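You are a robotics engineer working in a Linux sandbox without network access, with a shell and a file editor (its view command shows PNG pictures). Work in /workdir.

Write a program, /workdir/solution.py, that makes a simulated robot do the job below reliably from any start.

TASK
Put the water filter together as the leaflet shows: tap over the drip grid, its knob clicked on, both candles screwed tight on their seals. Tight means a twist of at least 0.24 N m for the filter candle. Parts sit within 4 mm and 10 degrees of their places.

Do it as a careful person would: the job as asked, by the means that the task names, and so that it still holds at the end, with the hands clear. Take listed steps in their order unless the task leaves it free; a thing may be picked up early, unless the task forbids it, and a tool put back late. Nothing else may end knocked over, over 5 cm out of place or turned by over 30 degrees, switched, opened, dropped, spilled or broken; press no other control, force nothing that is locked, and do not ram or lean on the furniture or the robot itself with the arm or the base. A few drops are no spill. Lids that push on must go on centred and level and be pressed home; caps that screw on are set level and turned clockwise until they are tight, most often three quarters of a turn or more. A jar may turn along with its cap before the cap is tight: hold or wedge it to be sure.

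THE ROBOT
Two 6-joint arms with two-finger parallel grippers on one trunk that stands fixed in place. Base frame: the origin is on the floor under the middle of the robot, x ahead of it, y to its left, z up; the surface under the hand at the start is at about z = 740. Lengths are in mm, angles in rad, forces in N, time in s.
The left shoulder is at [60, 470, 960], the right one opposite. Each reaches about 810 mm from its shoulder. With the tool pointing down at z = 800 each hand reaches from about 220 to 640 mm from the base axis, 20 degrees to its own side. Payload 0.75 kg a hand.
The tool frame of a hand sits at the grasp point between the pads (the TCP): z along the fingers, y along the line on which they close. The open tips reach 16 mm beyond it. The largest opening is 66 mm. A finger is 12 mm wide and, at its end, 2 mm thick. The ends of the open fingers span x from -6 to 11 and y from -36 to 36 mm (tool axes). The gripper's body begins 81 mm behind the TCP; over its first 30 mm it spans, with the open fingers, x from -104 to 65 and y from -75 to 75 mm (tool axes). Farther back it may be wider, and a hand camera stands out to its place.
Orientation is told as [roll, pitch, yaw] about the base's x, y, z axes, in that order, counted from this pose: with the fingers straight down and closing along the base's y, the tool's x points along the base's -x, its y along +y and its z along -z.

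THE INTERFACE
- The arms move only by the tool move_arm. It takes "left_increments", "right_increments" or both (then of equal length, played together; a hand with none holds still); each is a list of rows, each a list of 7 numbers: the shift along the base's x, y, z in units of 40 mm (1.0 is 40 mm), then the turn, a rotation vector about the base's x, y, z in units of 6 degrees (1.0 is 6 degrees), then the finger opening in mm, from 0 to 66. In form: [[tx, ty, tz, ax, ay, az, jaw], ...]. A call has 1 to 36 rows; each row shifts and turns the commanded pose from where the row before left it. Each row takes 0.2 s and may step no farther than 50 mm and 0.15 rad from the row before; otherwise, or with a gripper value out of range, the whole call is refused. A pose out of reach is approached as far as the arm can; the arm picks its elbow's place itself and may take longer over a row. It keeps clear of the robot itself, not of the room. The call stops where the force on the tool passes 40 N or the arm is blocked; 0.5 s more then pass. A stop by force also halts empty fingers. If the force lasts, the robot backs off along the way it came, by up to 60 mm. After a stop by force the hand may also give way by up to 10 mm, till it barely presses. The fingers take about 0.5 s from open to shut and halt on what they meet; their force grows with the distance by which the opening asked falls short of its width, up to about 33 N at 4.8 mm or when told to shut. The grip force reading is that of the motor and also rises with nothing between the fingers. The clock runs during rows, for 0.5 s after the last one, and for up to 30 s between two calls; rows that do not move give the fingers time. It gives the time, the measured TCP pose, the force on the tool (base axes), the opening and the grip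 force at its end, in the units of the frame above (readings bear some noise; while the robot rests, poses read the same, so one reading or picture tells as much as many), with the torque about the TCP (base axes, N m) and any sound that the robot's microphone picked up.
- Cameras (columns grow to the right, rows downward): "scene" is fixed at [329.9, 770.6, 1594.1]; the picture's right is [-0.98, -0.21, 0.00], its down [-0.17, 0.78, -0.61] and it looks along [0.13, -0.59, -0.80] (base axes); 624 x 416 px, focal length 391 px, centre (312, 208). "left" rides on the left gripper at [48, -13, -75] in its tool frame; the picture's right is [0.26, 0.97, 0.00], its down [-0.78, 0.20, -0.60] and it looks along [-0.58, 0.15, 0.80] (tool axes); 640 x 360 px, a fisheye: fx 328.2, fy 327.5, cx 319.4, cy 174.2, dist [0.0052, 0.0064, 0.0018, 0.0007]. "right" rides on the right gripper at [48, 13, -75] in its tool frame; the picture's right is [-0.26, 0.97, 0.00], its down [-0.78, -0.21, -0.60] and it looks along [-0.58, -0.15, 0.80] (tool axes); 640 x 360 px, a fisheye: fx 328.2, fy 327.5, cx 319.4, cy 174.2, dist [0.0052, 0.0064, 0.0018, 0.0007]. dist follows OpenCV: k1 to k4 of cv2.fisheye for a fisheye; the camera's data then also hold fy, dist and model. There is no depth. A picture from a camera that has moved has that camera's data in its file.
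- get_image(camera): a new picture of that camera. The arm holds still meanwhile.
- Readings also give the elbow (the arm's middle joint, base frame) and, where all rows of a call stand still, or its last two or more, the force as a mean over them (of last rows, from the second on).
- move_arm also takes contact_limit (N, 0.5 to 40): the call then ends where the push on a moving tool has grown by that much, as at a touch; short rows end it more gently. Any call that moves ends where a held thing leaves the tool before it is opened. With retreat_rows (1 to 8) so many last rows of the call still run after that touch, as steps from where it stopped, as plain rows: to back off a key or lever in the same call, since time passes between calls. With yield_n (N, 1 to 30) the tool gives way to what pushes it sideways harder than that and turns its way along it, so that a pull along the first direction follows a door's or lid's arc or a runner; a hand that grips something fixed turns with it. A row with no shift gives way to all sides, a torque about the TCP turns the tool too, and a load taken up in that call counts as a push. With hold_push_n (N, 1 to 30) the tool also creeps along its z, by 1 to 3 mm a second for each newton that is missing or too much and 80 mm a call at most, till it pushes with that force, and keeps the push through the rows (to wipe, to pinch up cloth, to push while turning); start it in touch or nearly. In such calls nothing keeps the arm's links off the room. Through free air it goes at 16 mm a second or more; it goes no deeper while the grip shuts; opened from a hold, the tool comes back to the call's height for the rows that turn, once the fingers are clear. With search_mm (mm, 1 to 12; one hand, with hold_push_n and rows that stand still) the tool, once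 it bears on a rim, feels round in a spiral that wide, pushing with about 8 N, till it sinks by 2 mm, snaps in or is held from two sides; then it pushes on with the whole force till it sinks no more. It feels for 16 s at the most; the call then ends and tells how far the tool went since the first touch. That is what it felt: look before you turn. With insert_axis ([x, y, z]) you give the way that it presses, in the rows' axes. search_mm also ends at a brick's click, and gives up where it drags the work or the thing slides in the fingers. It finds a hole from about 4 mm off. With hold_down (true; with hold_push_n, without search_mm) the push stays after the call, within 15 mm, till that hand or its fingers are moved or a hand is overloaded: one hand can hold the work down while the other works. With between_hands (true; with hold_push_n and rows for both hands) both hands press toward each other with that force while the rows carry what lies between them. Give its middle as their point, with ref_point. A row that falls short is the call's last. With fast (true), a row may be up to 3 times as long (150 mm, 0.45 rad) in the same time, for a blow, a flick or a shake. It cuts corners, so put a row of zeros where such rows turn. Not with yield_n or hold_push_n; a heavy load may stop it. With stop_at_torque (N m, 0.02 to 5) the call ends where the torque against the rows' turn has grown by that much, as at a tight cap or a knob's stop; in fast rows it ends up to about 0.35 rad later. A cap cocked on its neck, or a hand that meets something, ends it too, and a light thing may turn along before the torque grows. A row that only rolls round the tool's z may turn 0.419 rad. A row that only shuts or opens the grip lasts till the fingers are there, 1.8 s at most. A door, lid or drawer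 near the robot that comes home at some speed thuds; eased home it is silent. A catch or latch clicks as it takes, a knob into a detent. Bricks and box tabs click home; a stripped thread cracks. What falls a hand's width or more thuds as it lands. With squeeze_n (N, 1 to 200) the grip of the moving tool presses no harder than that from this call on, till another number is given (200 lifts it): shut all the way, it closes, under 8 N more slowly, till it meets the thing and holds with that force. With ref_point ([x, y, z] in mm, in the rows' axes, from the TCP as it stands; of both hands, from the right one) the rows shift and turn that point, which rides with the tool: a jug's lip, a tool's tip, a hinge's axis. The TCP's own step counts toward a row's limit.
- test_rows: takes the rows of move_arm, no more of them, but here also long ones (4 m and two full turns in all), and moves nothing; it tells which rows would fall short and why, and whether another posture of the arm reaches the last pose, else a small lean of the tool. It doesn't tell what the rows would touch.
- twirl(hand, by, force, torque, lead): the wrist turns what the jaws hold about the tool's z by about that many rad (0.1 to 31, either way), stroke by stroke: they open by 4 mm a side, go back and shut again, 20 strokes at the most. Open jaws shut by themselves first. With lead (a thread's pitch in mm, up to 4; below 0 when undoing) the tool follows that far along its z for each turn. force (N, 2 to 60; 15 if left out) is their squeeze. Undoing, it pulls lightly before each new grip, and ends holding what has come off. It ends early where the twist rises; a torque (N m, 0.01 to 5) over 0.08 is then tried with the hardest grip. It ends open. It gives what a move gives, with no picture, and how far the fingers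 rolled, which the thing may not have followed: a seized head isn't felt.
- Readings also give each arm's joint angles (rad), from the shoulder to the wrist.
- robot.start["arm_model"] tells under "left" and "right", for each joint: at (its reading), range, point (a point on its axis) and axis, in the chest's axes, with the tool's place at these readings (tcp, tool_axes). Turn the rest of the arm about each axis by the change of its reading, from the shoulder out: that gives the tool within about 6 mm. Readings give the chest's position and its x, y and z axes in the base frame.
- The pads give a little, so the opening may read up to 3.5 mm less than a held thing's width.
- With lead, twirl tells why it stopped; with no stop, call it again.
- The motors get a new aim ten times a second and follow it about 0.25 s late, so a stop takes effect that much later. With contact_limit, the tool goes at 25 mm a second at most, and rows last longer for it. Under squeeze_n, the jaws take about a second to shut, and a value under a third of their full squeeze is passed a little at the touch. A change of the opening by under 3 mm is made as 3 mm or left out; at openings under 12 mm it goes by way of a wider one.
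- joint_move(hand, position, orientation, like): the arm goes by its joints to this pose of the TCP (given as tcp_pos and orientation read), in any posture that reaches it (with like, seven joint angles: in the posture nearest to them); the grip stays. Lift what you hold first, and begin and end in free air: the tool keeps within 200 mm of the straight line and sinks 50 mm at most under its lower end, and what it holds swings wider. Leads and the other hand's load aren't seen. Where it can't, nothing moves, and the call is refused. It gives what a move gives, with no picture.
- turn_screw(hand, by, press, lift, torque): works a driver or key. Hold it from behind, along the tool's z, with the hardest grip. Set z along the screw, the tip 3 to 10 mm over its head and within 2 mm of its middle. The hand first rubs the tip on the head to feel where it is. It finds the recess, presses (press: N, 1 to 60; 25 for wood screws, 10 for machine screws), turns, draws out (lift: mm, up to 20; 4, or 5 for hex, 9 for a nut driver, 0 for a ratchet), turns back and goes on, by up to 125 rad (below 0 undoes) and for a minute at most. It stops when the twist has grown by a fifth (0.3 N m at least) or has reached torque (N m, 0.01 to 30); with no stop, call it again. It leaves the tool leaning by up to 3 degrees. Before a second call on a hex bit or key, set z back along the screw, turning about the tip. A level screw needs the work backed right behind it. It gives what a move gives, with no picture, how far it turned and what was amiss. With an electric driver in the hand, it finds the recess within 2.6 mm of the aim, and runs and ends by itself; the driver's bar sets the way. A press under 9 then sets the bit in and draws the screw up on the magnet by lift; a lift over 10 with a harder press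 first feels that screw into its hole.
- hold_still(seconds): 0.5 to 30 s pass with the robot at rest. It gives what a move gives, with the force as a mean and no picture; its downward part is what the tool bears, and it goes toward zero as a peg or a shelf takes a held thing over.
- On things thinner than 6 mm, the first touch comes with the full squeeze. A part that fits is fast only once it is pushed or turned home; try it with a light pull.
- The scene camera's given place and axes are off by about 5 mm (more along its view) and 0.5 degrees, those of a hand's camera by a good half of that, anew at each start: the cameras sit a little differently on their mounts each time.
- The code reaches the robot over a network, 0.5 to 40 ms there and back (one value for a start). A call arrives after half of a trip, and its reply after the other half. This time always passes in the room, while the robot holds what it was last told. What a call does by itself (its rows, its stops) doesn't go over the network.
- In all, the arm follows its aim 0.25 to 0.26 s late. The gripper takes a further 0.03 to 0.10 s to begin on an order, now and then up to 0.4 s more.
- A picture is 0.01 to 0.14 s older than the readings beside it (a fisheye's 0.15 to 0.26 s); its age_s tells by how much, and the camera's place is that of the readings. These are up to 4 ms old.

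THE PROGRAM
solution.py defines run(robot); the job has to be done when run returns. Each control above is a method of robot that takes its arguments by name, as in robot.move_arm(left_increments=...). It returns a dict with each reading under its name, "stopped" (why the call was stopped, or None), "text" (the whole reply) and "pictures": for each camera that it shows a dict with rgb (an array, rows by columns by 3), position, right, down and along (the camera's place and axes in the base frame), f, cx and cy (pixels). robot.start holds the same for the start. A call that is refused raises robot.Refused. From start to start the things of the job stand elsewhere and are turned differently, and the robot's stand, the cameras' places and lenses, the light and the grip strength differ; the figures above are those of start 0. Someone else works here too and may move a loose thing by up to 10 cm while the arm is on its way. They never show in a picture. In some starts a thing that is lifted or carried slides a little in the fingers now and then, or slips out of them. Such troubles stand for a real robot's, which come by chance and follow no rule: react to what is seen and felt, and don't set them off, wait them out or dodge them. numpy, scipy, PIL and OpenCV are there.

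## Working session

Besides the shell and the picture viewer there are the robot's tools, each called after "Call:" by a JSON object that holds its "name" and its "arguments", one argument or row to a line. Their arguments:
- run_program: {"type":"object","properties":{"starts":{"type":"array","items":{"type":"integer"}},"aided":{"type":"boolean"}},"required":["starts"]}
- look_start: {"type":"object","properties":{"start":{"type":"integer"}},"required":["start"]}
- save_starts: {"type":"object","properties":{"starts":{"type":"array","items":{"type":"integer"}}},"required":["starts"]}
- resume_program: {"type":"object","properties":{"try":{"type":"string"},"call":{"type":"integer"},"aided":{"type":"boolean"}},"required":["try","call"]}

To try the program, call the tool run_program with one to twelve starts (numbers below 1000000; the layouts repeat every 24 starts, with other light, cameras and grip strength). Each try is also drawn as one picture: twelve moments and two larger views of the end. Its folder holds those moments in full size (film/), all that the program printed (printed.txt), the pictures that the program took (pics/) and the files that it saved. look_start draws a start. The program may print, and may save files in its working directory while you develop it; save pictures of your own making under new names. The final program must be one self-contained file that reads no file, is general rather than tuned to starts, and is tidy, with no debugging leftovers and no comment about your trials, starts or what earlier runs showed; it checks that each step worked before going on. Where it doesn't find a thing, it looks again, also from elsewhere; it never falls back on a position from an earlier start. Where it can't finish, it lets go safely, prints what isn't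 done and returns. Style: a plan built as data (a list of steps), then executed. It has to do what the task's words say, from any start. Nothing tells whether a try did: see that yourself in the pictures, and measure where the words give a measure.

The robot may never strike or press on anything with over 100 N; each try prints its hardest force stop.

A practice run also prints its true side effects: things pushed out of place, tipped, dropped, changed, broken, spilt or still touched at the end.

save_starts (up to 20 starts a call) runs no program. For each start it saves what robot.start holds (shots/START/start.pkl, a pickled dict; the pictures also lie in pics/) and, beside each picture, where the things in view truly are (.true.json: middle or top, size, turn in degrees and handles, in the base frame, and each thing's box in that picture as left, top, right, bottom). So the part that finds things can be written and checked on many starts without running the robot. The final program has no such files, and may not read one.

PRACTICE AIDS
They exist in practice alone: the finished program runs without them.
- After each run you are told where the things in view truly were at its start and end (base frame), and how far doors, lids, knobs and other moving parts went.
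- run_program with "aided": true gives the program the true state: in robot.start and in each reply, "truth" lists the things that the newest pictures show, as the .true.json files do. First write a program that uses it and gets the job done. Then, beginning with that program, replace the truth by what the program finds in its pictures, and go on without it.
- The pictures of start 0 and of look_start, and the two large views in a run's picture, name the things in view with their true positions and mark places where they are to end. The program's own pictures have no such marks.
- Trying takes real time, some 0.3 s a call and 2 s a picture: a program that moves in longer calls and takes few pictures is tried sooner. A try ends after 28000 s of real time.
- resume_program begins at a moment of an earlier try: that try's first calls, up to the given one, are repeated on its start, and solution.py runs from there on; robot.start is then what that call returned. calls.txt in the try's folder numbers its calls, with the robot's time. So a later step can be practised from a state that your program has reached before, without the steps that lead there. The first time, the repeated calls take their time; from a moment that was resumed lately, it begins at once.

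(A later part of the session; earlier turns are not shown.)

```bash
cd /workdir && cat src/e_world.py src/f_find.py
```

```text
# ---------------------------------------------------------------- what is believed about arms, cameras and parts

def carried(lever):
    """Maps the shift and turn of a frame to those of a point that rides on it at this lever."""
    M = np.eye(6)
    M[:3, 3:] = np.cross(np.eye(3), lever).T
    return M


def twice(R):
    return np.kron(np.eye(2), R)


def spread(sideways, upward, tilt, spin):
    return np.diag(np.array([sideways, sideways, upward, tilt, tilt, spin], float) ** 2)


class Belief:
    """Named poses and vectors with the joint covariance of their errors: an extended Kalman filter."""

    def __init__(self):
        self.value, self.index, self.cov = {}, {}, np.zeros((0, 0))

    def rows(self, name):
        return np.eye(len(self.cov))[self.index[name]]

    def set(self, name, value, noise, source=None):
        """Gives an entry a new value, whose error is the noise plus source times the errors so far."""
        if name not in self.index:
            self.index[name] = slice(len(self.cov), len(self.cov) + len(noise))
            self.cov = np.pad(self.cov, (0, len(noise)))
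        F = np.eye(len(self.cov))
        F[self.index[name]] = 0 if source is None else np.pad(source, ((0, 0), (0, len(F) - source.shape[1])))
        self.cov = F @ self.cov @ F.T
        self.cov[self.index[name], self.index[name]] += noise
        self.value[name] = value

    def shifted(self, dx):
        steps = {name: dx[i] for name, i in self.index.items()}
        return {name: v.moved(steps[name][:3], steps[name][3:]) if isinstance(v, Pose) else v + steps[name]
                for name, v in self.value.items()}

    def gain(self, G, information):
        return np.linalg.solve(np.eye(len(G)) + G @ self.cov @ G.T @ information, G @ self.cov).T

    def update(self, G, information, pull):
        """Takes in a measurement of G times the errors, given as information matrix and information vector."""
        K = self.gain(G, information)
        self.value = self.shifted(K @ pull)
        self.cov = self.cov - K @ information @ G @ self.cov
        self.cov = (self.cov + self.cov.T) / 2

    def observe(self, G, residual, sigma):
        information = np.diag(np.broadcast_to(1 / np.square(sigma), len(G)))
        self.update(G, information, information @ residual)


Term = namedtuple("Term", "edges A G offsets strengths contrast")
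Sighting = namedtuple("Sighting", "samples match")
UNSEEN = Sighting(0, 0.0)
PLAY = 0.0013
MODEL_ERROR = spread(0.2, 0.4, 0.003, 0.004)


def edge_term(view, bodies, index, G, cov, span=None):
    """The edges of bodies[index] as equations in its pose before the camera, whose error is G times that of cov."""
    e, pose = edges_of(view, bodies, index), bodies[index][1]
    if len(e.uv) < 6:
        return None
    points = pose.out(e.points)
    g = twist_jacobian(view, view.pose.into(points), e.normal)[:, :3] @ view.pose.R.T
    A = np.hstack([g, np.cross(points - pose.p, g)])
    if span is None:
        span = int(np.clip(3 * np.sqrt(((A @ (G @ cov @ G.T)) * A).sum(1).max()) + 3, 4, 45))
    contrast = np.minimum(np.linalg.norm(np.log((e.outside + 10) / (e.inside + 10)), axis=1) / 0.6, 1) ** 2
    return Term(e, A, G, *peaks(view, e, span, 3 + span // 12), contrast)


def edge_equations(term, shift, sigma):
    """Information and pull of a part's edges on its pose before the camera, once it is shifted so far."""
    r, w = likeliest(term.offsets, term.strengths, term.A @ shift, sigma)
    weighted = term.A.T * w / (3 * sigma ** 2)
    soften = np.linalg.inv(np.eye(6) + weighted @ term.A @ MODEL_ERROR)
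    match = (w * term.contrast).sum() / (term.contrast.sum() + 1e-9)
    return soften @ weighted @ term.A, soften @ weighted @ (r + term.A @ shift), match


def best_shift(term, cov):
    """The pose error that fits a part's edges best, sought from many starts within what its covariance allows."""
    values, vectors = np.linalg.eigh(cov)
    root = vectors * np.sqrt(np.maximum(values, 0))
    B = term.A @ root
    blur = np.sqrt((B * B).sum(1).mean())
    u = np.random.default_rng(0).normal(size=(48 if blur > 1.5 else 6, 6)) * 1.3
    u[0] = 0
    for sigma in np.repeat(np.geomspace(max(0.8, 0.4 * blur), 0.8, 4), 3):
        r, w = likeliest(term.offsets, term.strengths, u @ B.T, sigma)
        weighted = B.T * w[:, None] / sigma ** 2
        u = u + np.linalg.solve(weighted @ B + np.eye(6), weighted @ r[..., None] - u[..., None])[..., 0]
    return root @ u[((w * (0.2 + term.contrast)).sum(1) - 0.5 * (u * u).sum(1)).argmax()]


class World(Belief):
    """The true places of the tools, the cameras and the parts, as far as readings and pictures tell them."""

    def __init__(self, robot, arms):
        super().__init__()
        self.robot, self.arms = robot, arms
        self.holder, self.stated_mount = {}, {}
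        self.set("scene", View(robot.start["pictures"]["scene"]).pose, spread(5, 7, 0.009, 0.009))
        for hand, arm in arms.items():
            offsets, flex = [0.015, 0.01, 0.01, 0.045, 0.035, 0.045], [0.004] * 6
            backlash = -np.array([0.4, 1.2, 1.5, 0.8, 1.3, 0.6]) / 1000
            self.set((hand, "joints"), np.r_[np.zeros(12), backlash], np.diag(np.r_[offsets, flex, [0.0007] * 6] ** 2))
            self.set((hand, "play"), np.zeros(6), PLAY ** 2 * np.eye(6))
            self.set((hand, "shift"), np.zeros(3), np.diag([64.0, 64.0, 16.0]))
            self.set((hand, "mount"), nominal_mount(SIDES[hand]), spread(2.5, 2.5, 0.0035, 0.0035))
            self.observe(self.frame(hand)[1][:3], np.zeros(3), 4.0)
            self.stated_mount[hand] = arm.reading.inv() @ View(robot.start["pictures"][hand]).pose

    # ---- frames

    def joint_error(self, hand, q, sense):
        features = np.hstack([np.eye(6), np.diag(gravity_levers(q)), np.diag(sense)])
        return features @ self.value[hand, "joints"] + self.value[hand, "play"], features

    def links(self, hand, q):
        """The true chain of an arm at the readings q."""
        c = chain(hand, q + self.joint_error(hand, q, self.arms[hand].sense)[0])
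        return c._replace(tool=c.tool.moved(self.value[hand, "shift"]))

    def readings_for(self, hand, tool):
        """The joint readings at which the tool truly has this pose."""
        q, arm = joints_for(hand, tool.moved(-self.value[hand, "shift"])), self.arms[hand]
        way = q - self.joint_error(hand, q, arm.sense)[0] - arm.q
        return q - self.joint_error(hand, q, np.where(np.abs(way) > 0.004, np.sign(way), arm.sense))[0]

    def frame(self, name):
        """The pose of a tool, camera or part in the room, and how it depends on the errors."""
        if name in SIDES:
            arm = self.arms[name]
            c, features = self.links(name, arm.q), self.joint_error(name, arm.q, arm.sense)[1]
            G = c.jacobian @ (features @ self.rows((name, "joints")) + self.rows((name, "play")))
            G[:3] += self.rows((name, "shift"))
            return c.tool, G
        hand = name[0] if isinstance(name, tuple) else self.holder.get(name)
        if hand is None:
            return self.value[name], self.rows(name)
        tool, G = self.frame(hand)
        return tool @ self.value[name], carried(tool.R @ self.value[name].p) @ G + twice(tool.R) @ self.rows(name)

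    def pose(self, name):
        if name in SIDES:
            return self.links(name, self.arms[name].q).tool
        return self.pose(self.holder[name]) @ self.value[name] if self.holder.get(name) else self.value[name]

    @property
    def parts(self):
        return list(self.holder)

    def held_by(self, hand):
        return next((part for part, holder in self.holder.items() if holder == hand), None)

    # ---- changes

    def put(self, part, pose, noise, on=None):
        """The part now stands at this pose; on names the part or tool from whose frame that was reckoned."""
        source = None
        if on is not None:
            base, G = self.frame(on)
            source = carried(pose.p - base.p) @ G
        self.holder[part] = None
        self.set(part, pose, noise, source)

    def put_on_table(self, part, xy, yaw, doubt):
        self.put(part, Pose([xy[0], xy[1], TABLE], about_z(yaw)), spread(doubt, 0.2, 0.001, doubt / 70))

    def forget(self, parts):
        self.holder = {part: hand for part, hand in self.holder.items() if part not in parts}

    def hold(self, part, hand, pose_in_tool):
        self.holder[part] = hand
        self.set(part, pose_in_tool, np.zeros((6, 6)))

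    def loosen(self, name, noise):
        """Adds doubt to a pose; a held part turns about the point between the pads."""
        M = carried(self.value[name].p) if self.holder.get(name) else np.eye(6)
        self.cov[self.index[name], self.index[name]] += M @ noise @ M.T

    def loosen_together(self, parts, noise):
        S = sum(self.rows(part).T @ carried(self.value[part].p - self.value[parts[0]].p) for part in parts)
        self.cov += S @ noise @ S.T

    def age_play(self):
        for hand, arm in self.arms.items():
            kept, arm.travelled = np.exp(-arm.travelled / 0.25), 0.0
            self.set((hand, "play"), kept * self.value[hand, "play"], (1 - kept ** 2) * PLAY ** 2 * np.eye(6),
                     kept * self.rows((hand, "play")))

    # ---- pictures

    def take(self, camera):
        """A new picture, with its camera's true pose and with the robot blanked out."""
        view = View(self.robot.get_image(camera=camera)["pictures"][camera])
        view.camera = (camera, "mount") if camera in SIDES else camera
        if camera in SIDES:
            self.arms[camera].stand_at(view.pose @ self.stated_mount[camera].inv(), self.arms[camera].q)
        self.age_play()
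        return view

    def hide_robot(self, view):
        view.pose, view.free = self.frame(view.camera)[0], np.ones_like(view.free)
        for hand, arm in self.arms.items():
            c, hulls = self.links(hand, arm.q), finger_hulls(arm.width)
            own = view.camera == (hand, "mount")
            hulls = [c.tool.out(hull) for hull in (hulls if own else hulls + PALM_HULLS)]
            limbs = [(c.shoulder, c.elbow, 70), (c.elbow, c.wrist, 45), (c.wrist, c.tool.out([0, 0, -110]), 45)]
            blank_out(view, hulls + ([] if own else [limb_hull(*limb) for limb in limbs]), 4)

    def term(self, view, part, span=None):
        view.pose, camera_errors = self.frame(view.camera)
        pose, G = self.frame(part)
        bodies = [(SHAPES[kind_of(p)], self.pose(p)) for p in self.parts]
        return edge_term(view, bodies, self.parts.index(part), G - carried(pose.p - view.pose.p) @ camera_errors, self.cov, span)

    def swing_camera(self, view):
        """Finds the turn of a hand's camera at which all parts together fit best, while it is still far off."""
        terms = [(t.edges, self.pose(p)) for p in self.parts if (t := self.term(view, p, 4))]
        if not terms:
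            return
        score = cv2.dilate(np.vstack([responses(view, e, 45)[0] for e, _ in terms]), np.ones((1, 3)))
        J = np.vstack([twist_jacobian(view, view.pose.into(p.out(e.points)), e.normal)[:, 3:] for e, p in terms])
        score, J = score[::1 + len(J) // 500], J[::1 + len(J) // 500]
        fine, coarse = np.arange(-0.1, 0.101, 0.005), np.arange(-0.075, 0.076, 0.015)
        turns = np.stack(np.meshgrid(fine, fine, coarse), -1).reshape(-1, 3)
        totals = [score[np.arange(len(J)), np.clip(np.round(w @ J.T).astype(int) + 45, 0, 90)].sum(1)
                  for w in np.array_split(turns, 8)]
        best, G = -view.pose.R @ turns[np.concatenate(totals).argmax()], self.frame(view.camera)[1]
        self.observe(G, np.r_[0, 0, 0, best], np.array([6, 6, 6, 0.012, 0.012, 0.012]))

    def fit(self, view, parts=None):
        """Corrects the belief by a picture, and tells how well each part was seen where it is now believed to be."""
        self.hide_robot(view)
        prior_value, prior_cov = dict(self.value), self.cov
        G = self.frame(view.camera)[1][3:]
        if view.camera != "scene" and np.trace(G @ self.cov @ G.T) > 0.02 ** 2:
            self.swing_camera(view)
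        worth = {p: t.contrast.sum() for p in parts or self.parts if (t := self.term(view, p, 4))}
        seen, trusted = {}, []
        for part in sorted(worth, key=worth.get, reverse=True):
            term = self.term(view, part)
            if term:
                information, pull, match = edge_equations(term, best_shift(term, term.G @ self.cov @ term.G.T), 0.8)
                seen[part] = Sighting(term.contrast.sum(), match)
                if match > 0.3:
                    self.update(term.G, information, pull)
                    trusted.append(part)
        for sigma in (1.2, 0.7):
            terms = {p: t for p in trusted if (t := self.term(view, p, 4))}
            dx = np.zeros(len(self.cov))
            for name, v in prior_value.items():
                dx[self.index[name]] = v.to(self.value[name]) if isinstance(v, Pose) else self.value[name] - v
            self.value, self.cov = dict(prior_value), prior_cov
            if not terms:
                break
            G, shifts = np.vstack([t.G for t in terms.values()]), np.zeros((len(terms), 6))
            for _ in range(4):
                equations = [edge_equations(t, shift, sigma) for t, shift in zip(terms.values(), shifts)]
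                information = block_diag(*[e[0] for e in equations])
                pull = np.concatenate([e[1] for e in equations]) + information @ G @ dx
                shifts = (G @ (self.gain(G, information) @ pull - dx)).reshape(-1, 6)
            self.update(G, information, pull)
            seen.update({p: Sighting(t.contrast.sum(), e[2]) for (p, t), e in zip(terms.items(), equations)})
        view.pose = self.frame(view.camera)[0]
        return seen

    def measure_mount(self, hand, view):
        """Finds how a hand's camera sits, from its picture of the fingers; tells whether they were clear enough."""
        mount, fit = fit_mount(view, nominal_mount(SIDES[hand]), self.arms[hand].width)
        if fit > 0.7:
            self.observe(self.rows((hand, "mount")), self.value[hand, "mount"].to(mount),
                         np.array([0.3, 0.3, 0.5, 0.0025, 0.0025, 0.0025]))
        return fit > 0.7


# ---------------------------------------------------------------- finding the parts and the table

# A level ring of a part, at a height and a place in its frame, that shows a colour ("not ..." for any other).
Mark = namedtuple("Mark", "colour z inner outer at", defaults=((0, 0),))
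MARKS = {
    "stand": [Mark("blue", 68, 60, 90), Mark("blue", 60, 0, 50), Mark("not blue", 68, 102, 112),
              Mark("blue", 12, 0, 29, (TAP, 0)), Mark("not blue", 10, 0, 8, (TAP + 52, 0)),
              Mark("not blue", 10, 0, 8, (TAP + 20, 50)), Mark("not blue", 10, 0, 8, (TAP + 20, -50))],
    "grid": [Mark("pale", 17, 18, 28), Mark("not pale", 12, 40, 48)],
    "tap tank": [Mark("ice", 60, 0, 75), Mark("not ice", 60, 125, 135), Mark("tinted", 38, 0, 9, (TAP, 0)),
                 Mark("not tinted", 36, 0, 8, (TAP + 34, 0)), Mark("not tinted", 36, 0, 8, (TAP + 14, 36)),
                 Mark("not tinted", 36, 0, 8, (TAP + 14, -36))],
    "knob": [Mark("red", 13, 0, 10), Mark("not red", 9, 22, 28)],
    "cage": [Mark("pale", 32, 8, 27), Mark("pale", 60, 0, 5), Mark("not pale", 32, 38, 46)],
    "dish": [Mark("blue", 22, 45, 86), Mark("not blue", 8, 0, 13), Mark("not blue", 25, 100, 110)],
    "cartridge": [Mark("dark", 48, 0, 24), Mark("not dark", 35, 42, 50)],
    "candle tank": [Mark("stud", 27, 0, 5, (STUD, 0)), Mark("not blue", 27, 15, 24, (STUD, 0)),
                    Mark("stud", 27, 0, 5, (-STUD, 0)), Mark("not blue", 27, 15, 24, (-STUD, 0)), Mark("not ice", 40, 0, 70)],
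    "seal": [Mark("red", 7, 10, 16), Mark("not red", 5, 23, 29)],
    "candle": [Mark("pale", 62, 0, 20), Mark("not pale", 62, 34, 42)],
    "lid": [Mark("blue", 14, 60, 87), Mark("blue", 10, 0, 11), Mark("not blue", 13, 97, 107)],
}
CELL = 3.0
SEARCH_X, SEARCH_Y = np.meshgrid(np.arange(130, 880, CELL), np.arange(-700, 1000, CELL), indexing="ij")

Find = namedtuple("Find", "score kind pose")
Table = namedtuple("Table", "front right left")


def ramp(x, a, b):
    return np.clip((x - a) / (b - a), 0, 1)


class Chart:
    """A picture's colours, measured against the wood of the table and laid out on level planes."""

    def __init__(self, view):
        self.view, self.planes = view, {}
        log = np.log(view.rgb + 6)
        tones = np.dstack([log[..., 0] - log[..., 1], log[..., 2] - log[..., 1], log[..., 1]])
        middle = (abs(SEARCH_X - 540) < 220) & (abs(SEARCH_Y - 150) < 550)
        wood = view.sample(tones, self.plane(0)[0])[middle & self.plane(0)[1]]
        wood = wood[(wood[:, 0] > 0.03) & (wood[:, 0] < 0.4) & (wood[:, 1] < -0.2)]
        red, blue, light = np.moveaxis(tones - (np.median(wood, 0) if len(wood) > 200 else [0.13, -0.3, 4.9]), 2, 0)
        tinted = ramp(blue, 0.09, 0.16) * ramp(blue, 0.55, 0.42) * ramp(red, 0.05, 0)
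        self.colours = {
            "blue": ramp(blue, 0.38, 0.52) * ramp(red, -0.15, -0.28), "stud": ramp(blue, 0.2, 0.45) * ramp(red, -0.1, -0.24),
            "red": ramp(red, 0.1, 0.26), "tinted": tinted, "pale": tinted * ramp(light, -0.35, -0.08),
            "ice": tinted * ramp(red, -0.1, -0.16) * ramp(light, -0.8, -0.55),
            "dark": ramp(light, -0.6, -0.9) * ramp(blue, 0.55, 0.42),
            "wood": ramp(abs(blue), 0.15, 0.09) * ramp(abs(red), 0.1, 0.06) * ramp(light, -0.7, -0.45)}

    def plane(self, z):
        """The pixels of a level plane's cells, and which of them can be seen."""
        if z not in self.planes:
            uv = self.view.pixels(np.dstack([SEARCH_X, SEARCH_Y, np.full_like(SEARCH_X, TABLE + z)]))
            self.planes[z] = uv, self.view.sample(self.view.free, uv, 0) > 0
        return self.planes[z]

    def shows(self, mark):
        """For each cell, how much of this mark is seen round it."""
        uv, free = self.plane(mark.z)
        colour = self.view.sample(self.colours[mark.colour.split()[-1]].astype(np.float32), uv)
        colour = np.where(free, 1 - colour, 0.8) if mark.colour.startswith("not") else np.where(free, colour, 0.3)
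        n = int(mark.outer / CELL)
        r = CELL * np.hypot(*np.mgrid[-n:n + 1, -n:n + 1])
        ring = ((r >= mark.inner) & (r <= mark.outer)).astype(np.float32)
        return cv2.filter2D(colour.astype(np.float32), -1, ring / ring.sum())

    def guesses(self, kind, allowed, count):
        """The likeliest places for a kind of part, by its colours alone."""
        layers = [(np.array(mark.at) / CELL, np.log(np.maximum(self.shows(mark), 0.01))) for mark in MARKS[kind]]
        yaws = np.arange(72) * np.pi / 36 if any(at.any() for at, _ in layers) else [0.0]
        best, best_yaw = np.full(allowed.shape, -np.inf), np.zeros(allowed.shape)
        for yaw in yaws:
            total = sum(np.roll(layer, np.round(-about_z(yaw)[:2, :2] @ at).astype(int), (0, 1)) for at, layer in layers)
            best_yaw, best = np.where(total > best, yaw, best_yaw), np.maximum(best, total)
        best = np.where(allowed, np.exp(best / np.sqrt(len(layers) + 2)), 0)
        for _ in range(count):
            i = np.unravel_index(best.argmax(), best.shape)
            if best[i] < 0.42:
                return
            yield best[i], Pose([SEARCH_X[i], SEARCH_Y[i], TABLE], about_z(best_yaw[i]))
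            best[np.hypot(SEARCH_X - SEARCH_X[i], SEARCH_Y - SEARCH_Y[i]) < 12 + RADIUS[kind] / 3] = 0

    def table_votes(self):
        """Which cells of the table's plane are seen as wood (1), as something else (-1) or not at all (0)."""
        uv, free = self.plane(0)
        return np.where(self.view.sample(self.colours["wood"].astype(np.float32), uv) > 0.5, 1, -1) * free


def table_from(votes):
    """The front, right and left edges of the table, from the votes of several pictures."""
    wood, seen = np.any(np.array(votes) > 0, axis=0), np.any(np.array(votes) != 0, axis=0)

    def edge(axis, band, places, start, step):
        count, share = (np.compress(band, a, axis).sum(axis) for a in (seen, wood))
        i = np.abs(places - start).argmin()
        while 0 < i < len(places) - 1 and count[i] > 12 and share[i] > 0.45 * count[i]:
            i += step
        return float(places[i - step])

    xs, ys = SEARCH_X[:, 0], SEARCH_Y[0]
    return Table(edge(1, abs(ys - 150) < 500, xs, 340, -1),
                 edge(0, abs(xs - 560) < 240, ys, -330, -1), edge(0, abs(xs - 560) < 240, ys, 600, 1))


def discs(part, pose):
    """Middles and radii of the discs that a part covers on the table."""
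    return [(pose.out([*s.at, 0])[:2], max(c[0] for c in s.profile)) for s in SHAPES[kind_of(part)]]


def gaps_to(points, others):
    """The distance from each point on the table to the nearest of these discs."""
    return np.min([np.linalg.norm(points - middle, axis=-1) - radius for middle, radius in others] +
                  [np.full(points.shape[:-1], 999.0)], axis=0)


def try_out(view, kind, pose, bodies):
    """How well the edges of a part are seen near a guessed pose, and the pose at which they fit."""
    for doubt in (6.0, 1.5):
        cov = spread(doubt, doubt / 6, doubt / 1000, doubt / 70)
        term = edge_term(view, bodies + [(SHAPES[kind], pose)], len(bodies), np.eye(6), cov)
        if term is None:
            return UNSEEN, pose
        shift = best_shift(term, cov)
        pose, match = pose.moved(shift[:3], shift[3:]), edge_equations(term, shift, 0.8)[2]
    return Sighting(term.contrast.sum(), match), pose


def finds_of(charts, kind, allowed, bodies, count):
    """Places where a part of this kind may be, each judged by all the pictures that show it."""
    guesses, finds = [], []
    for look, guess in sorted((g for chart in charts for g in chart.guesses(kind, allowed, count)), key=lambda g: -g[0]):
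        if len(guesses) < count + 2 and all(np.linalg.norm(g.to(guess) * [1, 1, 1, 0, 0, 60]) > 14 for g in guesses):
            guesses.append(guess)
            trials = [try_out(chart.view, kind, guess, bodies) for chart in charts]
            agreed = [seen.samples * seen.match for seen, _ in trials]
            score = np.sqrt(look) * sum(agreed) / (sum(seen.samples for seen, _ in trials) + 6)
            finds.append(Find(score, kind, trials[np.argmax(agreed)][1]))
    return finds


def search(charts, wanted, known, allowed):
    """Finds as many parts of each kind as are wanted, in the allowed cells and beside the known parts."""
    known, chosen = list(known), []
    for group in ([k for k in wanted if RADIUS[k] > 50], [k for k in wanted if RADIUS[k] <= 50]):
        bodies = [(SHAPES[kind], pose) for kind, pose in known]
        room = gaps_to(np.dstack([SEARCH_X, SEARCH_Y]), [disc for kind, pose in known for disc in discs(kind, pose)])
        finds = [find for kind in sorted(set(group)) for find in
                 finds_of(charts, kind, allowed & (room > RADIUS[kind] - 12), bodies, 3 + 2 * group.count(kind))]
        spots = []
        for find in sorted((f for f in finds if f.score > 0.42), key=lambda f: -f.score):
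            near = lambda f: np.linalg.norm(f.pose.p - find.pose.p) < RADIUS[f.kind] + RADIUS[find.kind] - 12
            spot = next((spot for spot in spots if near(next(iter(spot.values())))), None)
            spots.append({find.kind: find}) if spot is None else spot.setdefault(find.kind, find)
        scores = np.array([[spot[kind].score if kind in spot else 0 for spot in spots] for kind in group])
        pairs = zip(*linear_sum_assignment(scores.reshape(len(group), len(spots)), maximize=True))
        chosen += [spots[j][group[i]] for i, j in pairs if group[i] in spots[j]]
        known += [(find.kind, find.pose) for find in chosen]
    return chosen
```

```bash
cd /workdir && cat src/g_plan.py src/g_room.py
```

```text
# ---------------------------------------------------------------- grasps and free ways

class Trouble(Exception):
    """Something did not go as it should."""


# radius: 0 round the part's axis, else astride its rim. height: of the pinch over the foot. inset: of the pinch from
# the fingertips. width: of what is pinched. lean: the most that the fingers may lean. weight: of the part (N).
Pinch = namedtuple("Pinch", "radius height inset width lean weight squeeze", defaults=(200,))
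PINCHES = {
    "stand": Pinch(92.7, 66.0, 4.0, 4, 0.80, 0.0),
    "grid": Pinch(0, 14.0, 4.5, 60, 0.55, 0.3),
    "tap tank": Pinch(86.7, 106.0, 11.0, 3, 0.66, 3.0),
    "knob": Pinch(0, 10.0, 6.5, 26, 0.55, 0.1),
    "cage": Pinch(0, 54.0, 11.0, 14, 0.66, 0.8),
    "dish": Pinch(86.2, 23.5, 8.0, 7, 0.66, 1.2),
    "cartridge": Pinch(0, 47.0, 6.0, 54, 0.66, 0.5),
    "candle tank": Pinch(86.7, 84.0, 11.0, 3, 0.66, 2.8),
    "seal": Pinch(0, 5.5, 3.5, 34, 0.40, 0.05, 4),
    "candle": Pinch(0, 56.0, 6.0, 50, 0.55, 1.6),
    "lid": Pinch(0, 34.0, 10.0, 28, 0.66, 1.2),
}
HULLS = {kind: hull_points(kind) for kind in SHAPES}
PALM = np.array([(x, y, -81) for x in np.linspace(-45, 65, 7) for y in np.linspace(-75, 75, 9)]
                + [(x, y, z) for x in (-115, -95, -75, -55) for y in (-35, -12, 12, 35) for z in (-78, -120)]
                + [(x, y, -130) for x in (-45, 10, 65) for y in (-75, -25, 25, 75)]
                + [(x, y, -70) for x in (40, 60) for y in (-22, 0, 22)], float)
FINGER = np.vstack([np.linspace(FINGER_HULLS[0][i], FINGER_HULLS[0][j], 7) for i, j in ((1, 3), (2, 5))]
                   + [[(15.5, 31, -50), (26, 18, -50), (-28, 7, -57), (18, 33, -70)]])
FOREARM = 42.0

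Grasp = namedtuple("Grasp", "hand bearing side lean")
Move = namedtuple("Move", "cost grasp target")
NO_MOVE = Move(np.inf, None, None)
LEANS = (0, 0.13, -0.13, 0.26, -0.26, 0.39, 0.52, 0.65, 0.78)


def hand_points(opening):
    return np.vstack([*on_fingers(FINGER, opening), PALM])


def forearm_points(links):
    return np.vstack([np.linspace(links.elbow, links.wrist, 9), links.tool.out([0, 0, -160])])


def gap_for(kind):
    """The opening with which the fingers go to a part."""
    return min(66.0, PINCHES[kind].width + 18.0)


def loose_for(kind):
    """The opening with which they let it go."""
    return min(66.0, PINCHES[kind].width + 8.0)


def tool_on(kind, pose, grasp):
    """The tool's pose for a grasp of a part that stands upright at pose; bearing counts in the room."""
    pinch = PINCHES[kind]
    R = tool_axes(grasp.bearing + grasp.side * np.pi / 2, grasp.lean)
    point = pose.p + pinch.radius * level(grasp.bearing) + pinch.height * UP
    return Pose(point - R @ [2.5, 0, 16 - pinch.inset], R)


def effort(hand, tool):
    """How awkward a tool pose is for an arm; infinite where it cannot be had."""
    q = joints_for(hand, tool)
    if not within_range(q):
        return np.inf
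    return (max(0, 0.95 - q[2]) * 3.5) ** 2 + (max(0, 0.7 - q[4]) * 4) ** 2 + (q[3] / 1.5) ** 2 + (q[5] / 2.4) ** 2


def stances(hand, kind, pose, lean, offset, lift):
    """Effort, grasp and tool pose for each way to hold a part at this pose, and so much higher, with this lean."""
    found = []
    for side, k in product((-1, 1) if PINCHES[kind].radius else (1,), range(24)):
        grasp = Grasp(hand, k * np.pi / 12 + offset, side, lean)
        tool = tool_on(kind, pose, grasp)
        cost = effort(hand, tool.up(lift))
        if cost < np.inf and (cost := max(cost, effort(hand, tool))) < np.inf:
            found.append((cost, grasp, tool))
    return found


def drawn_in(hand, tool):
    """The tool pose, brought towards the shoulder as far as is needed to reach it."""
    w = tool.p - TOOL * tool.R[:, 2] - shoulder_of(hand)
    excess = np.hypot(w[0], w[1]) - np.sqrt(max(592 ** 2 - w[2] ** 2, 200 ** 2))
    return tool.moved(-max(excess, 0) * level(bearing(w)))


def line(a, b, step=12.0):
    d = a.to(b)
    n = int(max(np.linalg.norm(d[:3]), 200 * np.linalg.norm(d[3:])) / step) + 2
    return [a.moved(t * d[:3], t * d[3:]) for t in np.linspace(0, 1, n)]


def climb(hand, tool, height, swing):
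    """Poses that lead up to a height, within reach; once well up, they swing round the shoulder by so much."""
    shoulder, poses = Pose(shoulder_of(hand)), [tool]
    rise = max(0.0, height - tool.p[2])
    for h in np.linspace(0, rise, int(rise / 12) + 2)[1:]:
        swung = shoulder @ Pose(R=about_z(swing * ramp(h, 30, 130))) @ shoulder.inv()
        poses.append(drawn_in(hand, swung @ tool.up(h)))
    return poses


def paced(hand, path, step):
    """Joint angles along a path, spaced for a gentle start and a gentle end."""
    tools = [chain(hand, q).tool for q in path]
    strides = [a.to(b) for a, b in zip(tools, tools[1:])]
    way = np.r_[0, np.cumsum([max(np.linalg.norm(d[:3]), 180 * np.linalg.norm(d[3:]), 1e-6) for d in strides])]
    stops = [0.0]
    while stops[-1] < way[-1]:
        stops.append(stops[-1] + min(step, 5 + stops[-1], 2.5 + 0.4 * (way[-1] - stops[-1])))
    return list(np.array([np.interp(stops[1:], way, column) for column in np.array(path).T]).T)


class Space:
    """Distances between a hand, with what it holds, and everything else."""

    def __init__(self, world):
        self.world = world

    def arm_points(self, hand, q, opening):
        c = self.world.links(hand, q)
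        return np.vstack([c.tool.out(hand_points(opening))[::3], forearm_points(c)])

    def clearance(self, hand, tools, opening, load=None, skip=(), places=None):
        """The least gap at these tool poses. load is a kind and its pose in the tool; places replaces the parts'."""
        local = hand_points(opening)
        gap = min(40.0, min(tool.out(local[2 * len(FINGER):])[:, 2].min() for tool in tools) - TABLE)
        if load:
            local = np.vstack([local, load[1].out(HULLS[load[0]])])
        bodies = [(np.vstack([tool.out(local) for tool in tools]), 0),
                  (np.vstack([forearm_points(chain(hand, joints_for(hand, tool))) for tool in tools]), FOREARM)]
        if places is None:
            places = {p: self.world.pose(p) for p in self.world.parts if self.world.holder[p] != hand}
        for part, pose in places.items():
            for points, girth in bodies if part not in skip else ():
                kind, q, within = kind_of(part), pose.into(points), gap + girth
                near = (q[:, 2] < HEIGHT[kind] + within) & (np.hypot(q[:, 0], q[:, 1]) < EXTENT[kind] + within)
                if near.any():
                    gap = min(gap, distance_to(kind, q[near]).min() - girth)
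        return gap

    def gap_to_other_arm(self, hand, qs):
        other = self.world.arms[other_than(hand)]
        theirs = cKDTree(self.arm_points(other.hand, other.q, other.width))
        return min(theirs.query(self.arm_points(hand, q, 40))[0].min() for q in qs) - 45

    def route(self, hand, goal):
        """Legs of joint angles that lead to the goal: straight there, or up, across and down."""
        world, arm = self.world, self.world.arms[hand]
        part, start = world.held_by(hand), world.pose(hand)
        load, opening = part and (kind_of(part), world.value[part]), max(arm.width, arm.jaw)
        if not within_range(world.readings_for(hand, goal) * 0.995 + [0, 0, 0.03, 0, 0, 0]):
            raise Trouble("a pose is out of reach")
        wanted = min(16, self.clearance(hand, [start], opening, load) - 1, self.clearance(hand, [goal], opening, load) - 1)
        (low, high), routes = sorted([start.p[2], goal.p[2]]), []
        heights = [low - 1, high] + [low + h for h in (25, 50, 85, 120, 160, 200, 250, 300, 350, 400) if low + h < 1200]
        for swing, height in product((0, 0.2, -0.2, 0.4, -0.4), heights):
            up, down = (climb(hand, end, height, swing * (end.p[2] < low + 60)) for end in (start, goal))
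            a, b = up[-1], down[-1]
            qa, qb = world.readings_for(hand, a), world.readings_for(hand, b)
            legs = [[world.readings_for(hand, t) for t in up],
                    list(np.linspace(qa, qb, int(np.abs(qb - qa).max() / 0.04 + np.linalg.norm(a.p - b.p) / 30) + 2)),
                    [world.readings_for(hand, t) for t in down[::-1]]]
            across = [world.links(hand, q).tool for q in legs[1]]
            ends = self.clearance(hand, up + down, opening, load) - wanted
            far = np.linalg.norm(a.p[:2] - b.p[:2]) > 60
            middle = self.clearance(hand, across, opening, load) - (16 if far else wanted)
            floor = min(t.out(load[1].out(HULLS[load[0]]) if load else [[0, 0, 16]])[:, 2].min() for t in across) - TABLE
            margin = min(ends, middle, floor - 15 * far, self.gap_to_other_arm(hand, sum(legs, [])[::2]))
            routes.append((margin, [leg for leg in legs if np.abs(leg[-1] - leg[0]).max() > 0.002]))
            if margin >= 0:
                break
        margin, legs = max(routes, key=lambda r: r[0])
        if margin < -12:
            raise Trouble("there is no free way")
        return legs

    def outlook(self, hand, point, distance, heading=None):
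        """A tool pose in free air from which the hand's camera shows this point above the fingers."""
        mount, options = self.world.value[hand, "mount"], []
        sight = mount.out(distance * unit(np.array([0, -0.22, 1])))
        for k, lean in product(range(24), (-0.4, -0.2, 0, 0.2, 0.4, 0.6)):
            R = tool_axes(k * np.pi / 12, lean)
            tool = Pose(point - R @ sight, R)
            away = 0 if heading is None else wrap(k * np.pi / 12 - heading) ** 2
            options.append((effort(hand, tool) + 3 * lean ** 2 + away, tool))
        for cost, tool in sorted(options, key=lambda o: o[0]):
            if cost < np.inf and self.clearance(hand, [tool], 66) > 25:
                return tool
        return None

    def cramp(self, hand, part, tool, opening, places):
        """A cost for how near the open hand comes to other things on its way down to this pose."""
        last, way = (self.clearance(hand, [tool.up(h) for h in heights], opening, skip=[part], places=places)
                     for heights in ((0,), (10, 25, 45)))
        return np.inf if min(last, way) < 1.5 else (max(0, 14 - min(last + 6, way)) / 7) ** 2

    def best_move(self, part, source, target, turns=None, places=None, lift=35, most_lean=0.7):
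        """The cheapest way to take a part at source and set it at target.

        turns lists the turns about the upright that the part may be given; None allows any.
        """
        kind, options = kind_of(part), []
        for hand, lean in product(SIDES, [a for a in LEANS if abs(a) <= min(most_lean, PINCHES[kind].lean)]):
            takes = stances(hand, kind, source, lean, 0, 35)
            for angle in turns or [0] if takes else ():
                for (c1, g1, t1), (c2, g2, t2) in product(takes, stances(hand, kind, target, lean, angle, lift)):
                    twist = abs(wrap(g2.bearing - g1.bearing - angle))
                    if g1.side == g2.side and (turns is None or twist < 0.01):
                        blind = bool(PINCHES[kind].radius) and g1.side != SIDES[hand]
                        options.append((c1 + c2 + 4 * lean ** 2 + 0.1 * twist + blind, g1, t1, g2, t2))
        best, cramps = NO_MOVE, {}
        for cost, g1, t1, g2, t2 in sorted(options, key=lambda o: o[0]):
            if cost >= best.cost:
                break
            for end, g, t, opening in ((0, g1, t1, gap_for(kind)), (1, g2, t2, loose_for(kind))):
                if cost < best.cost:
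                    if (end, g) not in cramps:
                        cramps[end, g] = self.cramp(g.hand, part, t, opening, places)
                    cost += cramps[end, g]
            if cost < best.cost:
                best = Move(cost, g1, Pose(target.p, about_z(source.yaw + g2.bearing - g1.bearing)))
        return best


def other_than(hand):
    return "left" if hand == "right" else "right"


# ---------------------------------------------------------------- room on the table

# on: the part that takes it. at: its foot in that part's frame. entry: how far above its seat the two first meet.
# drop: how far above its seat it is let go. push: with which it is seated (N). stir: the radius of the circles in
# which it feels its way in. lean: the most that the fingers may lean there. yaws: the ways it may face, counted from
# the tray (None: any). rest: how far above its seat it stays until it is screwed down.
Seat = namedtuple("Seat", "on at entry drop push stir lean yaws rest", defaults=(None, 0.0))
SEATS = {
    "grid": Seat("stand", (TAP, 0, 5.8), 9, 3, 0.0, 0, 0.4),
    "tap tank": Seat("stand", (0, 0, 61.8), 10, 0, 2.0, 3.0, 0.7, (0,)),
    "knob": Seat("tap tank", (TAP, 0, 48.0), 10, 0, 1.5, 2.5, 0.4),
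    "cage": Seat("tap tank", (0, 0, 11.8), 22, 1, 0.0, 0, 0.3),
    "dish": Seat("tap tank", (0, 0, 110.0), 8, 0, 2.0, 4.0, 0.7),
    "cartridge": Seat("dish", (0, 0, -28.0), 44, 8, 0.0, 0, 0.7),
    "candle tank": Seat("dish", (0, 0, 23.5), 8, 0, 2.0, 4.0, 0.6, (0.05 - np.pi / 2, 0.05 + np.pi / 2)),
    "seal 1": Seat("candle tank", (STUD, 0, 11.7), 30, 14, 0.0, 0, 0.2),
    "seal 2": Seat("candle tank", (-STUD, 0, 11.7), 30, 14, 0.0, 0, 0.2),
    "candle 1": Seat("candle tank", (STUD, 0, 21.0), 21, 9.2, 3.0, 0, 0.2, rest=9.2),
    "candle 2": Seat("candle tank", (-STUD, 0, 21.0), 21, 9.2, 3.0, 0, 0.2, rest=9.2),
    "lid": Seat("candle tank", (0, 0, 85.2), 10, 0, 2.0, 4.0, 0.4),
}
BUILDER = "right"
BUILDING_REACH = 462.0
FARTHEST_PLACE = 690.0
HANDY = 6.0


class Room:
    """Plans where things must stand so that the stand can be drawn within reach of both hands and built upon."""

    def __init__(self, world, space):
        self.world, self.space, self.table = world, space, None
        self.fitted, self.drawn, self.came_from = [], False, {}

    def loose(self):
        return [part for part in SEATS if part not in self.fitted]

    def stack_on(self, base):
        """A part with all that has been fitted on it."""
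        return [base] + [p for part in self.fitted if SEATS[part].on == base for p in self.stack_on(part)]

    def work_spot(self):
        """Where the stand is well on the table, and the top of the finished filter is within the builder's reach."""
        stand, shoulder = self.world.pose("stand"), shoulder_of(BUILDER)
        x = np.clip(self.table.front + 88, 375, 420)
        y = shoulder[1] - SIDES[BUILDER] * np.sqrt(BUILDING_REACH ** 2 - (x - shoulder[0]) ** 2)
        return stand if self.drawn else Pose([x, y, TABLE], stand.R)

    def next_pull(self):
        """A pinch at the leading point of the stand's lip, and how far towards the work spot that hand can draw it."""
        stand = self.world.pose("stand")
        way = self.work_spot().p - stand.p
        grasps = [Grasp(hand, bearing(way), side, lean) for hand, side, lean in product(SIDES, (-1, 1), LEANS)]
        for share in (1.0, 0.85, 0.7, 0.5, 0.3):
            ends = [end.up(z) for end in (stand, stand.moved(share * way)) for z in (0, 30)]
            cost, grasp = min((max(effort(g.hand, tool_on("stand", end, g)) for end in ends) + 4 * g.lean ** 2, g)
                              for g in grasps)
            if cost < HANDY - 1.5:
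                return grasp, ends[-1].p
        raise Trouble("the stand is out of reach")

    def lane(self):
        """The discs that the stand and its tray will pass over, with their margins."""
        ways = [self.work_spot()] if self.drawn else line(self.world.pose("stand"), self.work_spot(), 25)
        return [(middle, radius + (15 if radius > 50 else 25)) for pose in ways for middle, radius in discs("stand", pose)]

    def places_when(self, part):
        """Where everything will be once it is this part's turn, and its seat then."""
        places = {p: self.world.pose(p) for p in self.world.parts}
        if part != "grid":
            places["stand"] = self.work_spot()
        for name, seat in SEATS.items():
            pose = Pose(places[seat.on].out(seat.at), places["stand"].R @ about_z((seat.yaws or [0])[0]))
            if name == part:
                return places, pose
            if name not in self.fitted or not self.drawn:
                places[name] = pose

    def way_to_seat(self, part, source, moving=()):
        places, target = self.places_when(part)
        places = {p: pose for p, pose in places.items() if p not in moving or list(SEATS).index(p) < list(SEATS).index(part)}
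        seat = SEATS[part]
        turns = seat.yaws and [wrap(places["stand"].yaw + yaw - source.yaw) for yaw in seat.yaws]
        return self.space.best_move(part, source, target.up(seat.drop), turns, places, seat.entry - seat.drop + 8, seat.lean)

    def in_lane(self, part):
        lane = self.lane()
        return any(gaps_to(middle, lane) < radius for middle, radius in discs(part, self.world.pose(part)))

    def misplaced(self):
        """The loose parts that are in the stand's way, or out of reach for their step; the large ones first."""
        parts = [p for p in self.loose() if self.in_lane(p)]
        parts += [p for p in self.loose() if p not in parts and self.way_to_seat(p, self.world.pose(p), parts).cost > HANDY]
        return sorted(parts, key=lambda p: (p == "lid") - 2 * (RADIUS[kind_of(p)] > 50) - RADIUS[kind_of(p)] / 100)

    def free_points(self, part, taken, least):
        """Points on the table where the part has room, and how much."""
        radius = EXTENT[kind_of(part)]
        edge = 22 + 0.8 * radius
        x, y = np.meshgrid(np.arange(self.table.front + edge, FARTHEST_PLACE, 15),
                           np.arange(self.table.right + edge, self.table.left - edge, 15))
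        points = np.column_stack([x.ravel(), y.ravel()])
        room = gaps_to(points, taken) - radius
        return points[room > least], room[room > least]

    def covered(self, parts):
        return [disc for p in parts for disc in discs(p, self.world.pose(p))]

    def place_for(self, part, moving, reserved, handy):
        """A place out of the stand's way; if handy, one from which the part can be fitted.

        It also tells whether one of the parts that are moving is still there.
        """
        world, source = self.world, self.world.pose(part)
        others = [p for p in world.parts if p != part]
        taken = self.covered([p for p in others if p not in moving]) + reserved + [(m, r - 15) for m, r in self.lane()]
        points, room = self.free_points(part, taken, 20)
        users = [other_than(BUILDER) if part in ("tap tank", "dish", "knob") else BUILDER] if handy else SIDES
        reach = np.min([np.linalg.norm(points - shoulder_of(h)[:2], axis=1) for h in users], 0) - PINCHES[kind_of(part)].radius
        beside = np.linalg.norm(points - self.work_spot().p[:2], axis=1)
        blocked = gaps_to(points, self.covered(others)) - EXTENT[kind_of(part)] < 20
        cost = (np.maximum(reach - (560 if RADIUS[kind_of(part)] < 50 else 590), 0) / 25 + np.maximum(300 - reach, 0) / 40
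                + np.maximum(205 - beside, 0) / 15 + np.maximum(45 - room, 0) / 12 + blocked
                + np.linalg.norm(points - source.p[:2], axis=1) / 150)
        for _ in range(12 if len(points) else 0):
            i = cost.argmin()
            place = Pose([*points[i], TABLE], source.R)
            if cost[i] < np.inf and (not handy or self.way_to_seat(part, place, moving).cost < HANDY - 1):
                return place, blocked[i]
            cost[np.linalg.norm(points - points[i], axis=1) < 35] = np.inf
        return None, True

    def move_to(self, part, place):
        """The move that takes a part to a place, or else to where the other hand can take it over."""
        source = self.world.pose(part)
        move = lambda a, b: self.space.best_move(part, a, b, [0] if part in ("tap tank", "candle tank") else None)
        direct = move(source, place)
        if direct.cost < HANDY:
            return direct
        points, room = self.free_points(part, self.covered([p for p in self.world.parts if p != part]), 15)
        reach = np.max([np.linalg.norm(points - shoulder_of(h)[:2], axis=1) for h in SIDES], axis=0)
        for i in np.argsort(reach + 2 * np.maximum(35 - room, 0))[:40:4]:
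            first = move(source, Pose([*points[i], TABLE]))
            if first.cost < HANDY and move(first.target, place).cost < HANDY:
                return first
        return direct

    def next_move(self, parts):
        """The first of these parts that can be shifted now, and its move; at the least, one out of the stand's way."""
        for handy, group in ((True, parts), (False, [p for p in parts if self.in_lane(p)])):
            reserved = []
            for k, part in enumerate(group):
                place, blocked = self.place_for(part, group[k + 1:], reserved, handy)
                move = NO_MOVE if blocked else self.move_to(part, place)
                if move.grasp:
                    return part, move
                reserved += discs(part, place) if place else []
        return None, NO_MOVE

    def spare_place(self, part):
        """The nearest free place on the table at which a held part can be set down."""
        world, hand, source = self.world, self.world.holder[part], self.world.pose(part)
        standing = [p for p in world.parts if not world.holder[p]]
        points = self.free_points(part, self.covered(standing), 20)[0]
        points = points[np.argsort(np.linalg.norm(points - self.came_from.get(part, source.p)[:2], axis=1))]
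        for point, angle in product(points[::2], (0, 0.6, -0.6, 1.2, -1.2)):
            place = Pose([*point, TABLE], about_z(source.yaw + angle))
            tool = place @ world.value[part].inv()
            if (max(effort(hand, tool), effort(hand, tool.up(30))) < HANDY - 2
                    and self.space.cramp(hand, part, tool, loose_for(kind_of(part)), None) < 2):
                return place
        raise Trouble(f"there is no place for the {part}")
```

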